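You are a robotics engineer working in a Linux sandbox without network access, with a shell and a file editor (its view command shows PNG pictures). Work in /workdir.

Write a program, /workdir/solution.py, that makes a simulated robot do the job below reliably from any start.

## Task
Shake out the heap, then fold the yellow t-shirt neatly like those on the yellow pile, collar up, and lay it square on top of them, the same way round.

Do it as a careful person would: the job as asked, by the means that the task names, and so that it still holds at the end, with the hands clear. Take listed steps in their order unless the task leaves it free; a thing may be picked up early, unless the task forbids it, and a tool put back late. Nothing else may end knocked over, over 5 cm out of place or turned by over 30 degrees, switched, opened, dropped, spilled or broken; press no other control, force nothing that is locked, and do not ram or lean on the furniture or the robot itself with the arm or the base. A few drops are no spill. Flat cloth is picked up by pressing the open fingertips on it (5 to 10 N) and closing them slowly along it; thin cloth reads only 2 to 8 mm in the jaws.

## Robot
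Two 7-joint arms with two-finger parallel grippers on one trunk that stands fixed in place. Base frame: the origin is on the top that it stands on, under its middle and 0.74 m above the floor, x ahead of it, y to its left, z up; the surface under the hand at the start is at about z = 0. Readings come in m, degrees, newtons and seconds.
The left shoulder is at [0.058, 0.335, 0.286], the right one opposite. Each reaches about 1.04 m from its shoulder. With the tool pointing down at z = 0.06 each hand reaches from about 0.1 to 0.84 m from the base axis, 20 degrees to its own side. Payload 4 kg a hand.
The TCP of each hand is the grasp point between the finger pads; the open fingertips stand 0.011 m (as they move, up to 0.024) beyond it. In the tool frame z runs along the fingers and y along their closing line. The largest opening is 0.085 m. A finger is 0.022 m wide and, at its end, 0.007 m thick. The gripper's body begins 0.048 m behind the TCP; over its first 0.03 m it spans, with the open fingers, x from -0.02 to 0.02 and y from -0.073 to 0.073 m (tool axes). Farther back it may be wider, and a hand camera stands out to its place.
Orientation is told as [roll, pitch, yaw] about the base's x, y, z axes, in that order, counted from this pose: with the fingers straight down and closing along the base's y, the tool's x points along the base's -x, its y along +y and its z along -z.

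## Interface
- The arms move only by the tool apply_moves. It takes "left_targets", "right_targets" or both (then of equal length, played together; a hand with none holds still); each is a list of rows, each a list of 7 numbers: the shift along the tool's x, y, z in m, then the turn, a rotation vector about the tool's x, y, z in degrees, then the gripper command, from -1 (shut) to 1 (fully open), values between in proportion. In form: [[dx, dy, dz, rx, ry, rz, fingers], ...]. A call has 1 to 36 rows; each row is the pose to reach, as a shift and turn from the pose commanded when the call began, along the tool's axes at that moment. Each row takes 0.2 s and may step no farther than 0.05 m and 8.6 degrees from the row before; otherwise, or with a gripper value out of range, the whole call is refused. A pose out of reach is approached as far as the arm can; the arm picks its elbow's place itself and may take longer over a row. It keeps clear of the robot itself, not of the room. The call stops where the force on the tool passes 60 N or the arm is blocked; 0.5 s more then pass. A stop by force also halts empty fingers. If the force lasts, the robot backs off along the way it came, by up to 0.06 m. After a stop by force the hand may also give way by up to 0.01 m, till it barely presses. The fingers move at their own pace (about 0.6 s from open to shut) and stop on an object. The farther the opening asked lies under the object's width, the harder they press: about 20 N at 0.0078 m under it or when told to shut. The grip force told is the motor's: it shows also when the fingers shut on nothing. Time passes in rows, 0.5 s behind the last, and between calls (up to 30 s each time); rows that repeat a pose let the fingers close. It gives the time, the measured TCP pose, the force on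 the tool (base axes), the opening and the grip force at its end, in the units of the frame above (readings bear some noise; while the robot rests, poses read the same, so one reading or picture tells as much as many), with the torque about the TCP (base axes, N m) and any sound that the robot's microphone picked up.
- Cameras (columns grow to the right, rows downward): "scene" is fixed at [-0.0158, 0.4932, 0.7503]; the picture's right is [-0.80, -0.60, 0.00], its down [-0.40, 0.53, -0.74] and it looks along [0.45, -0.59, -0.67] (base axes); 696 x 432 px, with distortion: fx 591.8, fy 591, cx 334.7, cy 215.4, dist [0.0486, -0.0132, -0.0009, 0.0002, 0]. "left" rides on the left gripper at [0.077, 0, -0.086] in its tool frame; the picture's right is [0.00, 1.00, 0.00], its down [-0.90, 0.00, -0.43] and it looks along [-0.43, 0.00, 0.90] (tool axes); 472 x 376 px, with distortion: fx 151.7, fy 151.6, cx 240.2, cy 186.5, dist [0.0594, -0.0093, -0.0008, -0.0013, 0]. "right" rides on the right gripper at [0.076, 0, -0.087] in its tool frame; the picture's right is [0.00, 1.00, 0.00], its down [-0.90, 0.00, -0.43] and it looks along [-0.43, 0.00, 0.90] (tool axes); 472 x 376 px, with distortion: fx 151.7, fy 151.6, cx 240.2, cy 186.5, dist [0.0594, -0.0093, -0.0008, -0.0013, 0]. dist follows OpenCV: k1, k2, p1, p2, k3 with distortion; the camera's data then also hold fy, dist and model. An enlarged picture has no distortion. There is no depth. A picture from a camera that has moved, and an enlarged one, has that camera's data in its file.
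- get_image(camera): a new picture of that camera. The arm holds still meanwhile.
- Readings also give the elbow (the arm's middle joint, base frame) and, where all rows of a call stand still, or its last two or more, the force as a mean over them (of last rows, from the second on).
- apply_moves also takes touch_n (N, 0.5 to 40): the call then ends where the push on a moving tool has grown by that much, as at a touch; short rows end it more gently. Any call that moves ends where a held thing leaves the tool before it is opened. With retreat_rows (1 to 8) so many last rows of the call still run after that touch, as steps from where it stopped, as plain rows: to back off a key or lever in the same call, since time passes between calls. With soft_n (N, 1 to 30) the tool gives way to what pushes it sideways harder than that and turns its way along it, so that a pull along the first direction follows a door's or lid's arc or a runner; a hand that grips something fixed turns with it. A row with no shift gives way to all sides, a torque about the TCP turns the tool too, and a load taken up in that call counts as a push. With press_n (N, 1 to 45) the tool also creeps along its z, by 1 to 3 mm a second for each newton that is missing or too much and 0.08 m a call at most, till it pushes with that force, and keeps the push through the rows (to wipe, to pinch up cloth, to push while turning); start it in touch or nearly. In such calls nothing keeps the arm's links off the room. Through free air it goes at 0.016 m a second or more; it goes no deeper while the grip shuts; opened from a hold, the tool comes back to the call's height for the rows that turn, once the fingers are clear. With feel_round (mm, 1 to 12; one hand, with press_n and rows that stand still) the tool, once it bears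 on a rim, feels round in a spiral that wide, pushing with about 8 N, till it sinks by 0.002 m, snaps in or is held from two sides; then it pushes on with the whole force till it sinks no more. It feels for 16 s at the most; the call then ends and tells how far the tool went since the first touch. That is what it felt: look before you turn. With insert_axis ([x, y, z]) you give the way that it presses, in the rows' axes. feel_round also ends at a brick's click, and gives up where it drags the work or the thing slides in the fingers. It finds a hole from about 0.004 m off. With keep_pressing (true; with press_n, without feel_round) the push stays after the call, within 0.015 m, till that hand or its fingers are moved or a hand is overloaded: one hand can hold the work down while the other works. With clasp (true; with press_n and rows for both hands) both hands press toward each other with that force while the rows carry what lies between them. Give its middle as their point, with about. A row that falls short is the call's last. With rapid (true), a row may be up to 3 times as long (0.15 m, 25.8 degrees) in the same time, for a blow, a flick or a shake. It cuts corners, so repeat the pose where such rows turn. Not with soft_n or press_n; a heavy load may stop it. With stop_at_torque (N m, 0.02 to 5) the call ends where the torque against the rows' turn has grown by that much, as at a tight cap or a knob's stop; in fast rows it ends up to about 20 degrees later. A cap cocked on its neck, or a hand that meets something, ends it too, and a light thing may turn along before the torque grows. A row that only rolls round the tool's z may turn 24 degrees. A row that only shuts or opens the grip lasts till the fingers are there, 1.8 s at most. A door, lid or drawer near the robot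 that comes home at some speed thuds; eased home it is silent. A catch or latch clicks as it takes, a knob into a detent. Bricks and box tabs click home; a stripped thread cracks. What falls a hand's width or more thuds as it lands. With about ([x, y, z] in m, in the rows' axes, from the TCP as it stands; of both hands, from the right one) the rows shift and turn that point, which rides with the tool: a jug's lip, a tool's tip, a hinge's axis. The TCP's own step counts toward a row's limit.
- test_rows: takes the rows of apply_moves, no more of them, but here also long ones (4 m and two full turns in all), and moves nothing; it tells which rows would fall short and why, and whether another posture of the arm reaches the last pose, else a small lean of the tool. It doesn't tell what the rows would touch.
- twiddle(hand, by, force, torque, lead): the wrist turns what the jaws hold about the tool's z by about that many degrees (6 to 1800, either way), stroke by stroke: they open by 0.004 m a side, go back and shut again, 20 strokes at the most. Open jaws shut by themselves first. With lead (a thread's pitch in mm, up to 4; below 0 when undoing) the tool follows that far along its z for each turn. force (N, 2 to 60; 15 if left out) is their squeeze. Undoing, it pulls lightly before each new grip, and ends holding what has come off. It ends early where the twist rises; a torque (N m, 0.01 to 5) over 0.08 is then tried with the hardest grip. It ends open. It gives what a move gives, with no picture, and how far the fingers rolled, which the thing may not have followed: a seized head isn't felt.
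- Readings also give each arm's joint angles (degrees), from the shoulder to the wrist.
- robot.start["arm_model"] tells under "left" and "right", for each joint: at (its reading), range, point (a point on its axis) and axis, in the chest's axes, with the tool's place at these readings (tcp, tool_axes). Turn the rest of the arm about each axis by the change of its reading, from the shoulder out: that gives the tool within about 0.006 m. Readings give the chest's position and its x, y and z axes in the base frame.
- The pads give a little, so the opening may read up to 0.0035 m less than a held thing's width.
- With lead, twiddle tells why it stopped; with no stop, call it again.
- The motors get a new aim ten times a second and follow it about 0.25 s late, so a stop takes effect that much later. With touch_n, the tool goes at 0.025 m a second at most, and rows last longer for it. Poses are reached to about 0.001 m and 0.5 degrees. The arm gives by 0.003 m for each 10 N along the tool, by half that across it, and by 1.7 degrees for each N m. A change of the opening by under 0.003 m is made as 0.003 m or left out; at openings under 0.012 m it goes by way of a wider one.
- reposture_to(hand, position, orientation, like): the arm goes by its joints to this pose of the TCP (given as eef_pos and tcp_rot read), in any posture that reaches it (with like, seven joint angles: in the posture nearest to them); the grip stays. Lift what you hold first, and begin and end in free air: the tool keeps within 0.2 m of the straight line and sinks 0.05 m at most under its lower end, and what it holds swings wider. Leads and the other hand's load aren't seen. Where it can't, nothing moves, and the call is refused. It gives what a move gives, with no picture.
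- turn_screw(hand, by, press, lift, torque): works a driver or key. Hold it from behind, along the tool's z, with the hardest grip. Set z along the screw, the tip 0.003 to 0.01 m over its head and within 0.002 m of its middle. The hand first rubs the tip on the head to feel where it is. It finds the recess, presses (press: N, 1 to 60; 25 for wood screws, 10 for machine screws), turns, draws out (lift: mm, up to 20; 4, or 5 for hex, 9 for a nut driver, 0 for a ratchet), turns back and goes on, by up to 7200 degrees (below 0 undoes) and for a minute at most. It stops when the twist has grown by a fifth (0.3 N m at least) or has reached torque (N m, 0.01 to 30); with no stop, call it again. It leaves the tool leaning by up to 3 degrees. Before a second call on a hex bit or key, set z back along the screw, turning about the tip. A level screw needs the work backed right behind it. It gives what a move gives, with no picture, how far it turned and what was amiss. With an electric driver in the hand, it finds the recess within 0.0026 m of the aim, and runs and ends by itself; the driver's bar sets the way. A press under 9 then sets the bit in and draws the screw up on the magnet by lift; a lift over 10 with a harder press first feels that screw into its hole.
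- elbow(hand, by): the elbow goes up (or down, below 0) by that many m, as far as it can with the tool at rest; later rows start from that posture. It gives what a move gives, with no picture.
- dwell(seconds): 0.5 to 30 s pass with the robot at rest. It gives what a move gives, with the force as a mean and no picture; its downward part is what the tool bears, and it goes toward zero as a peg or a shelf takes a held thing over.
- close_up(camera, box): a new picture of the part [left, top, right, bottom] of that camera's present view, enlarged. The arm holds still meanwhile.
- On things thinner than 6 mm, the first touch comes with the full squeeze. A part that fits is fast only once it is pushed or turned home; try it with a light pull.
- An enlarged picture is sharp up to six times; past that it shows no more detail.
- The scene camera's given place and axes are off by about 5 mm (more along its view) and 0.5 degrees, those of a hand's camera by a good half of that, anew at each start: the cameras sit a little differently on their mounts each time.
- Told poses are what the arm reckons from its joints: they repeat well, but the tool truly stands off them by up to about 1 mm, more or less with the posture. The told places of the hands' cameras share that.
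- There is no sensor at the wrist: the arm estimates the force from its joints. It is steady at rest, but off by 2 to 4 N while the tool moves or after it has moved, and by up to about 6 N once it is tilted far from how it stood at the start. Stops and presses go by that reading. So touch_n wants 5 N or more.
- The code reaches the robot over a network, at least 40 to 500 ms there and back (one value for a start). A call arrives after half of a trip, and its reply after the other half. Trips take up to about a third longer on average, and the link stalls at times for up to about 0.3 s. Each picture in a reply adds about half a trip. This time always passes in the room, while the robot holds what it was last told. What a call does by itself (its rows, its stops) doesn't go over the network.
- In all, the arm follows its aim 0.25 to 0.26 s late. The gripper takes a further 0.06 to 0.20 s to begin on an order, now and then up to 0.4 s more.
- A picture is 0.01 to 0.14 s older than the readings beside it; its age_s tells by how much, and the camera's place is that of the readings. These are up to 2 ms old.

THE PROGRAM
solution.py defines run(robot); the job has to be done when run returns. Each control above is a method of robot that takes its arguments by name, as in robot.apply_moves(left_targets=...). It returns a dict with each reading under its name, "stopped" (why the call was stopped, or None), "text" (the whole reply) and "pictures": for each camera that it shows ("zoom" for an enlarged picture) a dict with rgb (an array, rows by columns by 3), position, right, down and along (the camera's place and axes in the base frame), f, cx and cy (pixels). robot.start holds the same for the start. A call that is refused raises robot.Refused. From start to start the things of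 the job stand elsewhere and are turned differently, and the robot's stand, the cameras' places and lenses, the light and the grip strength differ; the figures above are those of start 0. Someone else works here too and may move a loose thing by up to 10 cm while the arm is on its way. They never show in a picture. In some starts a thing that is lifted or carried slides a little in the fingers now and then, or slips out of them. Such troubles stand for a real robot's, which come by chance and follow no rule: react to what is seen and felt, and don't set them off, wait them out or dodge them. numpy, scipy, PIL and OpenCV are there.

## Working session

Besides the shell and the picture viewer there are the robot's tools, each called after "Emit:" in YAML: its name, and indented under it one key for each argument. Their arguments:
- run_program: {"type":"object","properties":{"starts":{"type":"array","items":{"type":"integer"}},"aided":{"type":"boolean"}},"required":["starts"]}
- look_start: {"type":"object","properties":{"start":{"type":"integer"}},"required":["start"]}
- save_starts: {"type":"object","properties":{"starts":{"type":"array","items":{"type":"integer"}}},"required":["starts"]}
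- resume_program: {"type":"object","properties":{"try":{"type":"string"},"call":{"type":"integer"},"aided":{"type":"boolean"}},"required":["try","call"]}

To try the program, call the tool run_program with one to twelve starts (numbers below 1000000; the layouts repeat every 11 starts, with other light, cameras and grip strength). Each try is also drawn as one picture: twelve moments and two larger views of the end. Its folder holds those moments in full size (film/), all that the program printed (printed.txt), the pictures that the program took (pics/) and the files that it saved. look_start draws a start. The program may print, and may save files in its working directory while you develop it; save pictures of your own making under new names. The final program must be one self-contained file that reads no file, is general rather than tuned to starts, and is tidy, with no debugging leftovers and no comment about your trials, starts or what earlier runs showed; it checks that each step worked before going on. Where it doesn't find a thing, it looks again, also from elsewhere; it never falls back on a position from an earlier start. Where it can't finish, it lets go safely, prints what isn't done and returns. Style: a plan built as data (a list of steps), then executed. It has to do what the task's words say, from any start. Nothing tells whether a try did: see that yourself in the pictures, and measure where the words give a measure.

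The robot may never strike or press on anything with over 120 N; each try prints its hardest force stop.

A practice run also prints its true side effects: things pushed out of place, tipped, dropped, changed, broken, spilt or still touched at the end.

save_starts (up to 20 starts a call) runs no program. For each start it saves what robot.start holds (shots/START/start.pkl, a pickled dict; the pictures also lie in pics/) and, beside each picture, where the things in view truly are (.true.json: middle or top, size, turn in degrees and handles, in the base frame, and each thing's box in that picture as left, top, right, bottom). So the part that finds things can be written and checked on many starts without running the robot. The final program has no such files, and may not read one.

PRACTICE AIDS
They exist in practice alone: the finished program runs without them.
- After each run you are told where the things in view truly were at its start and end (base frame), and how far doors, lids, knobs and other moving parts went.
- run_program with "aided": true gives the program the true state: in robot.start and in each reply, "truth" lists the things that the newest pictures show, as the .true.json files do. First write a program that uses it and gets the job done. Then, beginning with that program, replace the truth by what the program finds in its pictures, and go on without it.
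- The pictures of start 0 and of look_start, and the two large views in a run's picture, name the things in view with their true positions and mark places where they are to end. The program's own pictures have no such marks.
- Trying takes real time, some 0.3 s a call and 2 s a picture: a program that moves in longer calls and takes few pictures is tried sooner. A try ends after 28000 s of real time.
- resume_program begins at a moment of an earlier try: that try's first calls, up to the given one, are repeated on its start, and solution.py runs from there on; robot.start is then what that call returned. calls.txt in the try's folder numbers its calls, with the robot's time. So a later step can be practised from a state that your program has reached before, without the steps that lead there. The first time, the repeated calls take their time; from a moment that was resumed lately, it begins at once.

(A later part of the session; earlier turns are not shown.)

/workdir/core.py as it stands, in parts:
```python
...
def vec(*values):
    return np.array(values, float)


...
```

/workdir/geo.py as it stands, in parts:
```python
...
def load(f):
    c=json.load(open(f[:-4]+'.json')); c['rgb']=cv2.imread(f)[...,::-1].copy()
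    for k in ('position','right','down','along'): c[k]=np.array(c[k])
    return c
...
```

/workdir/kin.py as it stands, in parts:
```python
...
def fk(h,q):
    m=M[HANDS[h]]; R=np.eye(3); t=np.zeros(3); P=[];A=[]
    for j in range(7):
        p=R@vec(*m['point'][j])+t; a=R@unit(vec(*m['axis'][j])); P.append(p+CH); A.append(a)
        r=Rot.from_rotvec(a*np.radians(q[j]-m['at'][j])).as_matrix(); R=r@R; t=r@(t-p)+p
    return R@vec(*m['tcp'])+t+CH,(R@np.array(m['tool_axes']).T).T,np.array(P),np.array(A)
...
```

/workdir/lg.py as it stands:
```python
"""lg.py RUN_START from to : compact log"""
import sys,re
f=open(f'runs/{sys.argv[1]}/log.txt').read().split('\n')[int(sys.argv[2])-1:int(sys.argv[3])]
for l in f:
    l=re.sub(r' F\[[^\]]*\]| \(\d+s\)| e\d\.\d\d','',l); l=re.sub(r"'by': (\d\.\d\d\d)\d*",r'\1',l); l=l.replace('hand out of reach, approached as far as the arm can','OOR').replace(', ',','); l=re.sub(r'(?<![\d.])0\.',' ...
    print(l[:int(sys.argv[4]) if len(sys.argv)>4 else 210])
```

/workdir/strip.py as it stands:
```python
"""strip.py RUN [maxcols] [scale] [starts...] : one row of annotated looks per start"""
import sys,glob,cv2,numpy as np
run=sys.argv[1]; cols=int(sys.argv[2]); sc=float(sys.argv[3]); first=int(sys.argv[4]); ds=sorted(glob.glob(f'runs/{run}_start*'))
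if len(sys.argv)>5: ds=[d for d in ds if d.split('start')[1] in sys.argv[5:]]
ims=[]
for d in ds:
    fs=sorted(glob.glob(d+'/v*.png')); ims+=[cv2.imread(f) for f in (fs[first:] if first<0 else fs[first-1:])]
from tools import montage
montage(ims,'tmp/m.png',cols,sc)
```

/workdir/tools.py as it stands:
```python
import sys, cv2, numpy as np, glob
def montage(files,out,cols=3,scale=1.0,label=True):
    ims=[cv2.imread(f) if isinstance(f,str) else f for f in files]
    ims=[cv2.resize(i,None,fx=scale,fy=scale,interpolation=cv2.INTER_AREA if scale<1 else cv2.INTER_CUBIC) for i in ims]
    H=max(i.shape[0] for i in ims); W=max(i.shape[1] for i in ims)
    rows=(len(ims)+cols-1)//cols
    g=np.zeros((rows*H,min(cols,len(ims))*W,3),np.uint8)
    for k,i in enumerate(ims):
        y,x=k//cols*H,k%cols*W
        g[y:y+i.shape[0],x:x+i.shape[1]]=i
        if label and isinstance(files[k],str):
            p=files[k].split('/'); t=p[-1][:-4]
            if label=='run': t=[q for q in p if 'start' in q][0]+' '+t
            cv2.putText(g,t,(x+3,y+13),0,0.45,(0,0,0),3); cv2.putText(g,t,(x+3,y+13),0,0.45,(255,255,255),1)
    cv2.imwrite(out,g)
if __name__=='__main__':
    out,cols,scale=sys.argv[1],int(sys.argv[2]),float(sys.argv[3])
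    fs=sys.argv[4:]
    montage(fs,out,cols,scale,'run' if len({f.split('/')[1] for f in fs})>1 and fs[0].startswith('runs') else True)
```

View /workdir/tmp/m.png

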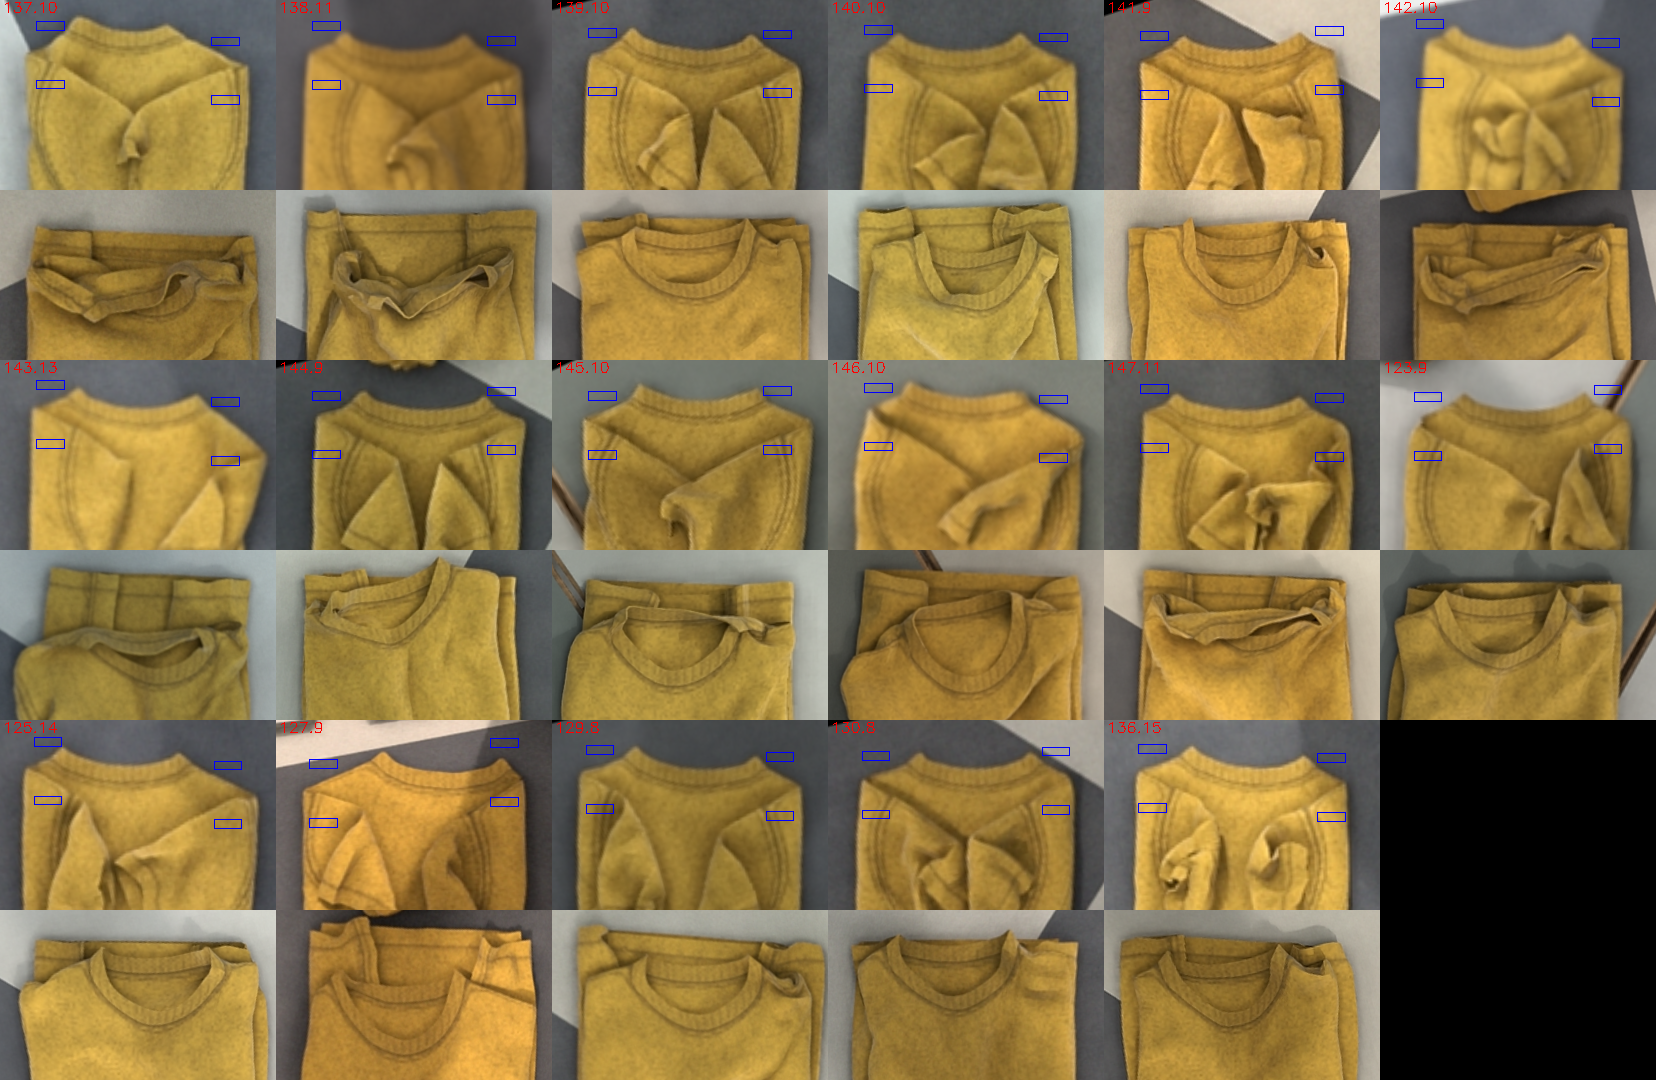

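```bash
cd /workdir; export OMP_NUM_THREADS=1 OPENBLAS_NUM_THREADS=1; n=$(grep -n "was blocked" runs/023_start146/log.txt | head -1 | cut -d: -f1); python3 lg.py 023_start146 $((n-22)) $((n+16)) 330 | grep -v drift; ls runs/023_start146/film; python3 strip.py 023 10 0.62 3 149 143 138
```

```text
< take [[.422,.284],[.555,.324]]
  #262 elbow 0 {'hand': 'left',.006} t593.4  l [.556,.324,.028] w.0043 J[10,47,17,93,-19,46,0] | r [.419,.283,.029] w.0055 J[61,67,-2,44,7,64,-50] |
  #263 apply 4  t595.6  l [.561,.302,.078] w.0041 J[15,46,20,84,-15,60,-8] | r [.426,.258,.072] w.0035 J[54,60,-6,52,3,62,-45] |
  #264 apply 3  t596.8  l [.571,.274,.107] w.0041 J[20,46,22,78,-12,67,-13] | r [.433,.235,.103] w.0035 J[51,54,-8,60,1,57,-43] |
  #265 apply 3  t598.1  l [.578,.247,.129] w.0041 J[24,47,23,73,-10,73,-19] | r [.44,.207,.124] w.0035 J[46,50,-10,67,0,54,-39] |
  #266 apply 3  t599.5  l [.587,.208,.139] w.0041 J[29,50,24,65,-9,80,-25] | r [.449,.169,.133] w.0032 J[40,45,-13,75,-2,48,-34] |
  #267 elbow 0 {'hand': 'left',.006} t600.5  l [.588,.208,.139] w.0041 J[28,50,23,65,-8,80,-26] | r [.449,.169,.133] w.0032 J[40,45,-13,75,-2,48,-33] |
  #268 apply 3  t602.0  l [.597,.169,.149] w.0041 J[31,54,23,55,-7,87,-30] | r [.458,.133,.142] w.0032 J[34,42,-16,82,-4,44,-28] |
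  #269 apply 3  t603.3  l [.606,.131,.142] w.0041 J[34,59,23,46,-6,92,-34] | r [.467,.096,.137] w.0032 J[27,40,-18,89,-6,38,-23] |
  #270 apply 6  t605.1  l [.627,.039,.099] w.0041 J[40,64,23,41,-7,85,-41] | r [.488,.005,.093] w.0032 J[2,44,-33,106,-12,19,-3] |
  #271 elbow 0 {'hand': 'right',.020} t607.0  l [.627,.04,.099] w.0041 J[40,64,23,41,-7,85,-41] | r [.488,.005,.092] w.0032 J[11,40,-19,106,-38,23,19] |
  #272 apply 4  t608.5 ['the right upper arm leant on something,up to 109 N','hardest press of base,trunk or arm so far: 100 N','stopped in row 4 (right hand): the arm was blocked (upper arm on something outside); the commanded pose is now the measured one'] l [.63,.021,.043] w.0041 J[42,68,23,44,-7,77,-45] | r [.492,-.012,.043]
! play Trouble('stopped in row 4 (right hand): the arm was blocked (upper arm on something outside); the commanded pose is now the measured one')
!! STEP fold the collar down to the hem Trouble('stopped in row 4 (right hand): the arm was blocked (upper arm on something outside); the commanded pose is now the measured one')
> put_down 
  #273 apply 3  t609.3 ['the right upper arm leant on something,up to 65 N','hardest press of base,trunk or arm so far: 100 N','stopped in row 1 (right hand): the arm was blocked (upper arm on something outside); the commanded pose is now the measured one'] l [.629,.022,.043] w.0299 J[42,68,23,44,-7,77,-45] | r [.492,-.014,.042]
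! play Trouble('stopped in row 1 (right hand): the arm was blocked (upper arm on something outside); the commanded pose is now the measured one')
== STEP spread the shirt face down t 609.3
> look [.529,.146] .290 .005 P([.16,.14],-40) 
  #274 apply 15  t613.9 ['the right upper arm leant on something,up to 15 N','hardest press of base,trunk or arm so far: 100 N'] l [.389,.174,.455] w.0299 J[48,-2,21,83,2,87,-34] | r [.271,-.38,.404] w.0304 J[-13,-13,1,100,0,94,13] |
  #276 truth [[.613,-.024,.018],[.541,-.035,.015],[.497,.055,.009],[.597,.088,.009]] [.58,-.019,.013] .27 .037
< look O([.553,.058],.0315,True)
> take [[.505,.133],[.636,-.002]] (None,.040,0,.001,.000,7) (2.918,(0,1),(None,None)) 
  #277 apply 17  t618.6 ['hardest press of base,trunk or arm so far: 100 N'] l [.505,.132,.032] w.04 J[33,45,15,98,-16,40,14] | r [.638,-.003,.032] w.0403 J[24,65,-15,50,15,67,-7] |
  #278 apply 11 {'press_n': 7} t622.6 ['hardest press of base,trunk or arm so far: 100 N'] l [.505,.128,.031] w.0032 J[33,44,14,98,-17,39,15] | r [.638,-.004,.031] w.0032 J[24,65,-15,51,15,66,-7] |
< take [[.506,.128],[.638,-.004]]
  #279 apply 14  t626.1 ['hardest press of base,trunk or arm so far: 100 N'] l [.558,.246,.379] w.0032 J[22,29,24,57,-12,98,9] | r [.442,.125,.38] w.0029 J[44,38,-20,40,15,97,-6] |
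> stretch .450 
00_0s.png
01_57s.png
02_89s.png
03_118s.png
04_154s.png
05_198s.png
06_238s.png
07_297s.png
08_367s.png
09_464s.png
10_579s.png
11_702s.png
```

View /workdir/tmp/m.png

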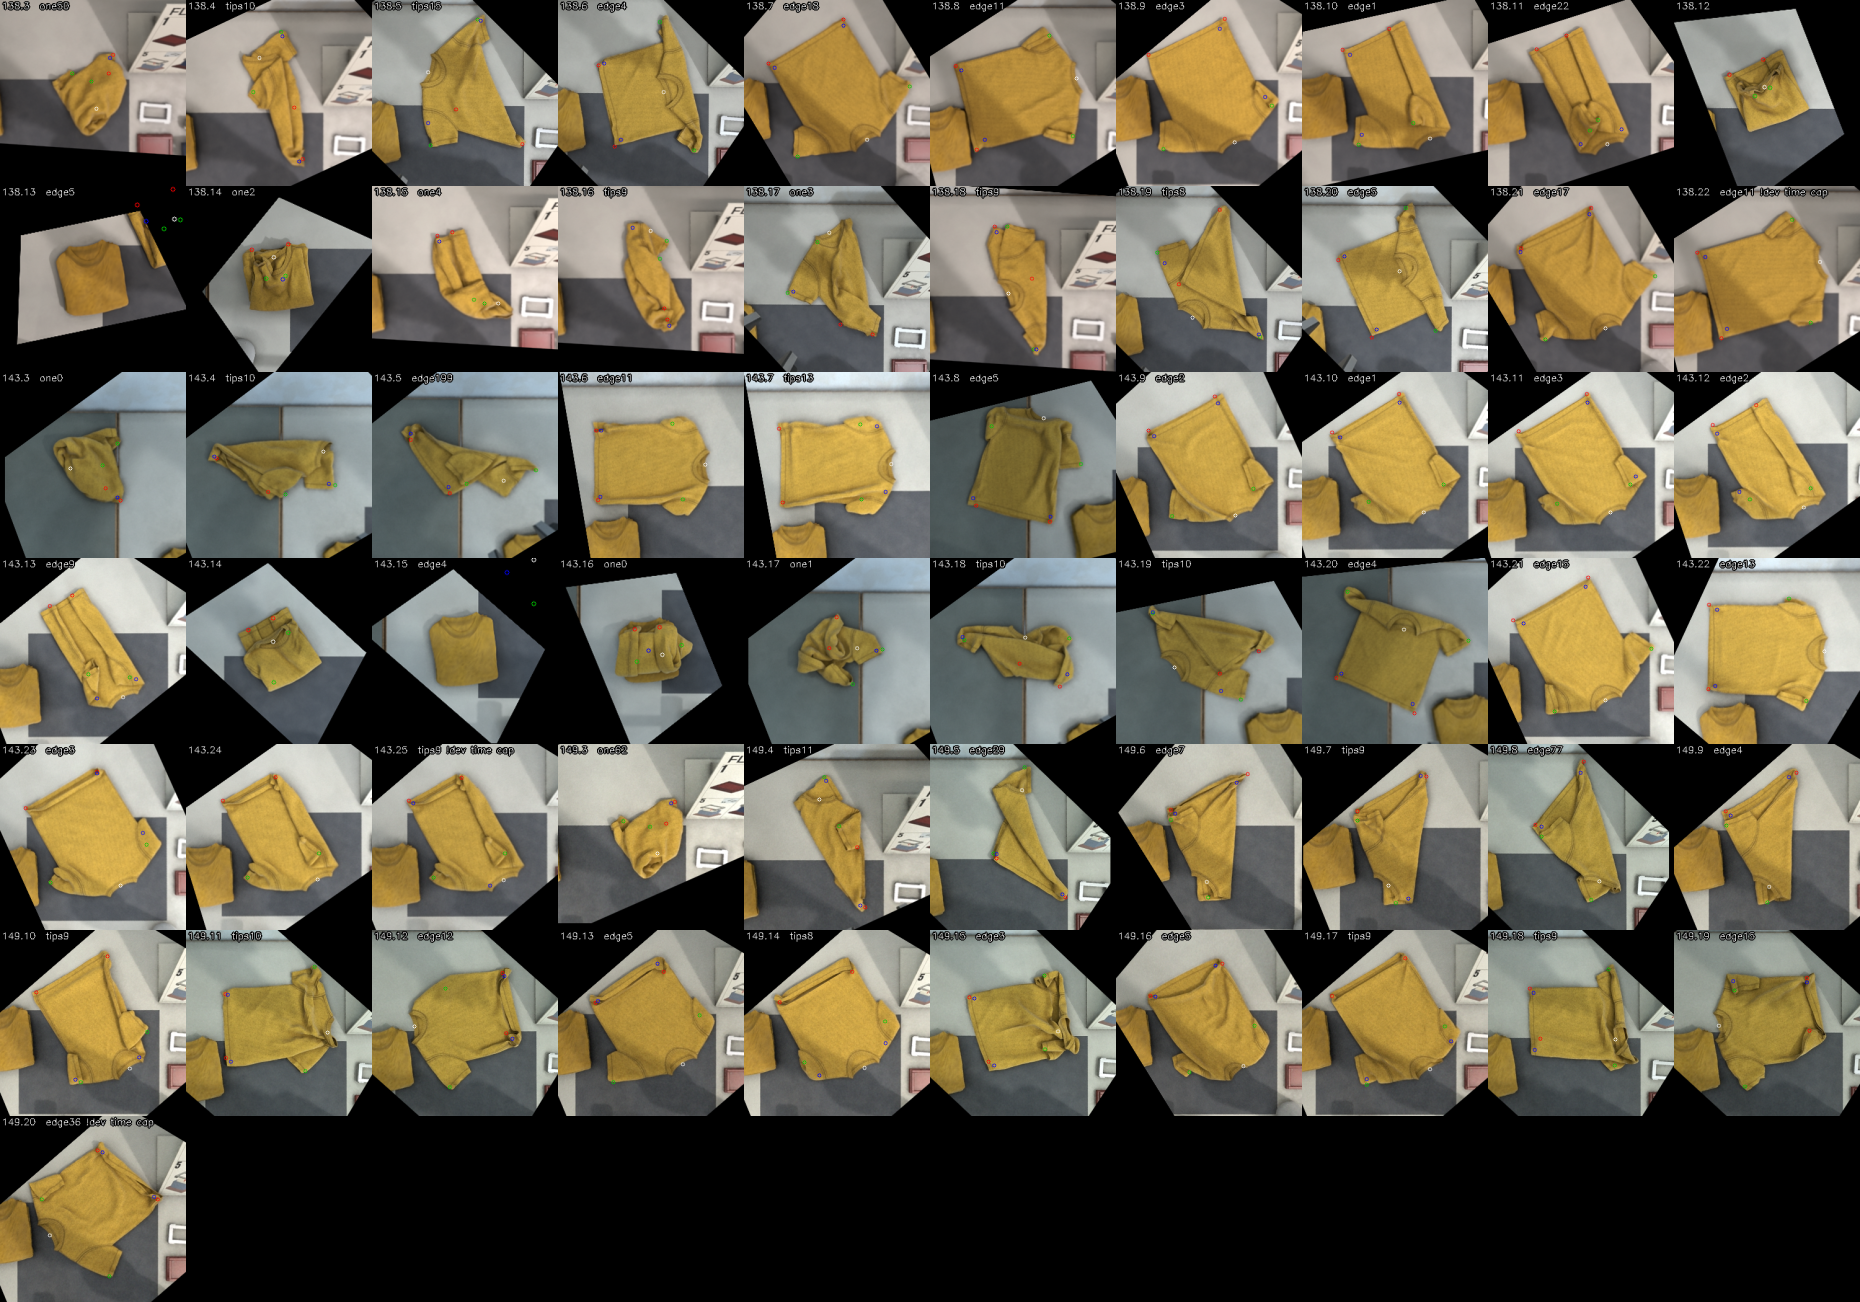

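```bash
cd /workdir; grep -h "^  #272" runs/023_start146/log.txt | cut -c250-600; grep -l "leant" runs/*/log.txt; grep -h "leant" runs/02[0-2]*/log.txt runs/01*/log.txt | cut -c1-150 | head; python3 - <<'E'
import kin
from core import *
q=vec(11,47,-19,103,-43,19,25)
import re
l=[l for l in open('runs/023_start146/log.txt') if l.startswith('  #272')][0]
q=vec(*eval(re.findall(r'J(\[[^\]]*\])',l)[1])); print(q, kin.fk(1,q)[2].round(3))
E
python3 -c "
import pickle;from core import *
r=pickle.load(open('runs/023_start146/room.pkl','rb'))[0]
v=np.zeros(r.table.shape+(3,),'u1'); v[r.from_clutter>0]=(70,90,70); v[r.from_walls<0]=(60,60,120); v[r.from_tall<0]=(0,0,255); print(r.top); cv2.imwrite('tmp/m1.png',cv2.resize(v[::-1,::-1],None,fx=2,fy=2))
"; python3 tools.py tmp/m2.png 2 1 tmp/m1.png runs/023_start146/film/10_579s.png
```

```text
 the measured one'] l [0.63,0.021,0.043] F[0,1,0] w0.0041 J[42,68,23,44,-7,77,-45] e0.44 | r [0.492,-0.012,0.043] F[-1,2,5] w0.0032 J[-2,51,-31,108,-44,15,35] e0.55 |
runs/017_start46/log.txt
runs/017_start47/log.txt
runs/019_start60/log.txt
runs/020_start82/log.txt
runs/023_start146/log.txt
  #96 elbow 0 {'hand': 'left', 'by': 0.05666515348962087} t243.2 (12s) ['the left wrist leant on something, up to 23 N'] l [0.328,-0.116,0.357] F[0,-1
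  #97 apply 2  t246.4 (19s) ['the left wrist leant on something, up to 18 N'] l [0.325,-0.165,0.329] F[0,-1,-1] w0.0024 J[31,49,-80,60,50,96,-76] e0.5
  #30 apply 8  t66.8 (2s) ['the right forearm leant on something, up to 7 N'] l [0.251,0.378,0.406] F[2,0,5] w0.03 J[16,-18,18,102,6,96,-1] e0.69 | r 
  #39 apply 8  t108.8 (2s) ['the right forearm leant on something, up to 11 N'] l [0.253,0.38,0.409] F[3,-6,7] w0.0317 J[2,-17,11,101,3,95,4] e0.69 | 
  #322 apply 19  t590.6 (23s) ['the right wrist leant on something, up to 70 N', 'hardest press of base, trunk or arm so far: 51 N', 'stopped in row 1
  #323 apply 3  t592.5 (8s) ['the right wrist leant on something, up to 60 N', 'hardest press of base, trunk or arm so far: 51 N'] l [0.662,0.07,0.036
[ -2.  51. -31. 108. -44.  15.  35.] [[ 0.06  -0.33   0.158]
 [ 0.06  -0.335  0.286]
 [ 0.223 -0.347  0.418]
 [ 0.385 -0.348  0.553]
 [ 0.443 -0.242  0.383]
 [ 0.474 -0.191  0.296]
 [ 0.483 -0.091  0.162]]
0.02
```

View /workdir/tmp/m2.png

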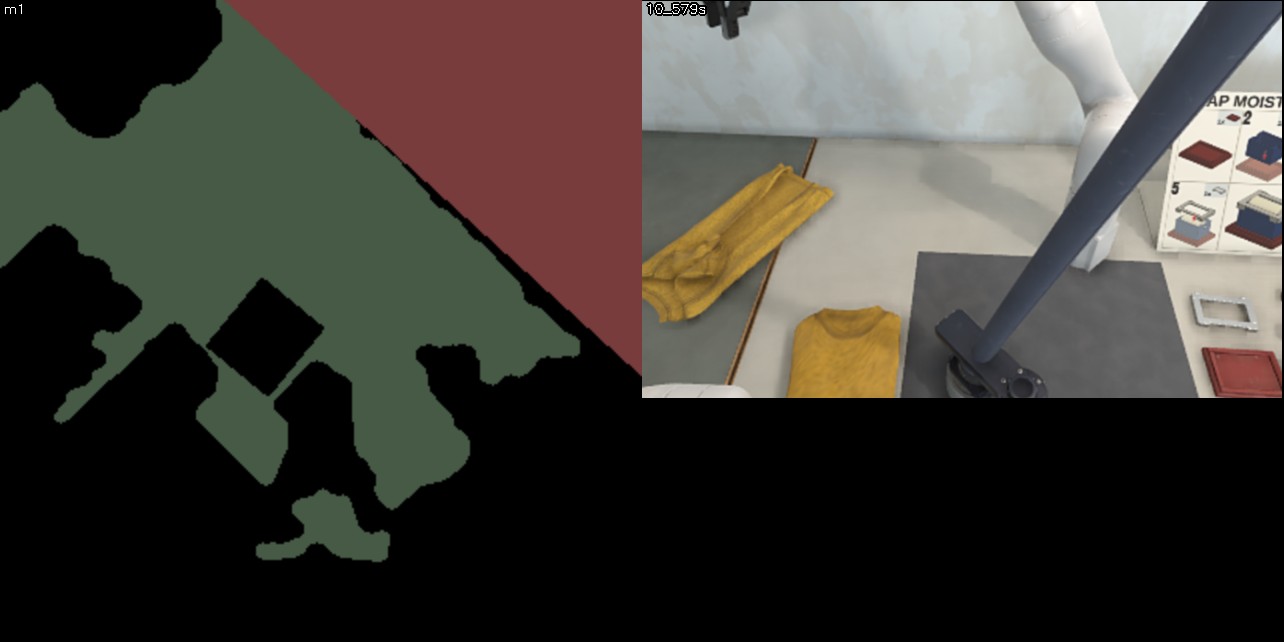

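```bash
cd /workdir; ls start0/pics shots/3/pics; cat shots/3/pics/000_scene.json | head -30; ls runs/023_start146/pics | head -30
```

```text
shots/3/pics:
000_left.json
000_left.png
000_left.true.json
000_right.json
000_right.png
000_right.true.json
000_scene.json
000_scene.png
000_scene.true.json

start0/pics:
000_left.json
000_left.png
000_right.json
000_right.png
000_scene.json
000_scene.png
{"position": [0.6615, 0.1266, 0.7777], "right": [-0.3886, 0.9214, 0.0], "down": [0.6469, 0.2728, -0.7121], "along": [-0.6561, -0.2768, -0.702], "f": 591.8, "cx": 334.7, "cy": 215.4, "fy": 591.0, "dist": [0.0486, -0.0132, -0.0009, 0.0002, 0], "model": "radial", "age_s": 0.041}000_left.json
000_left.png
000_right.json
000_right.png
000_scene.json
000_scene.png
003_left.json
003_left.png
004_right.json
004_right.png
007_left.json
007_left.png
008_right.json
008_right.png
010_left.json
010_left.png
011_right.json
011_right.png
013_left.json
013_left.png
014_right.json
014_right.png
017_left.json
017_left.png
018_right.json
018_right.png
020_left.json
020_left.png
021_zoom.json
021_zoom.png
```

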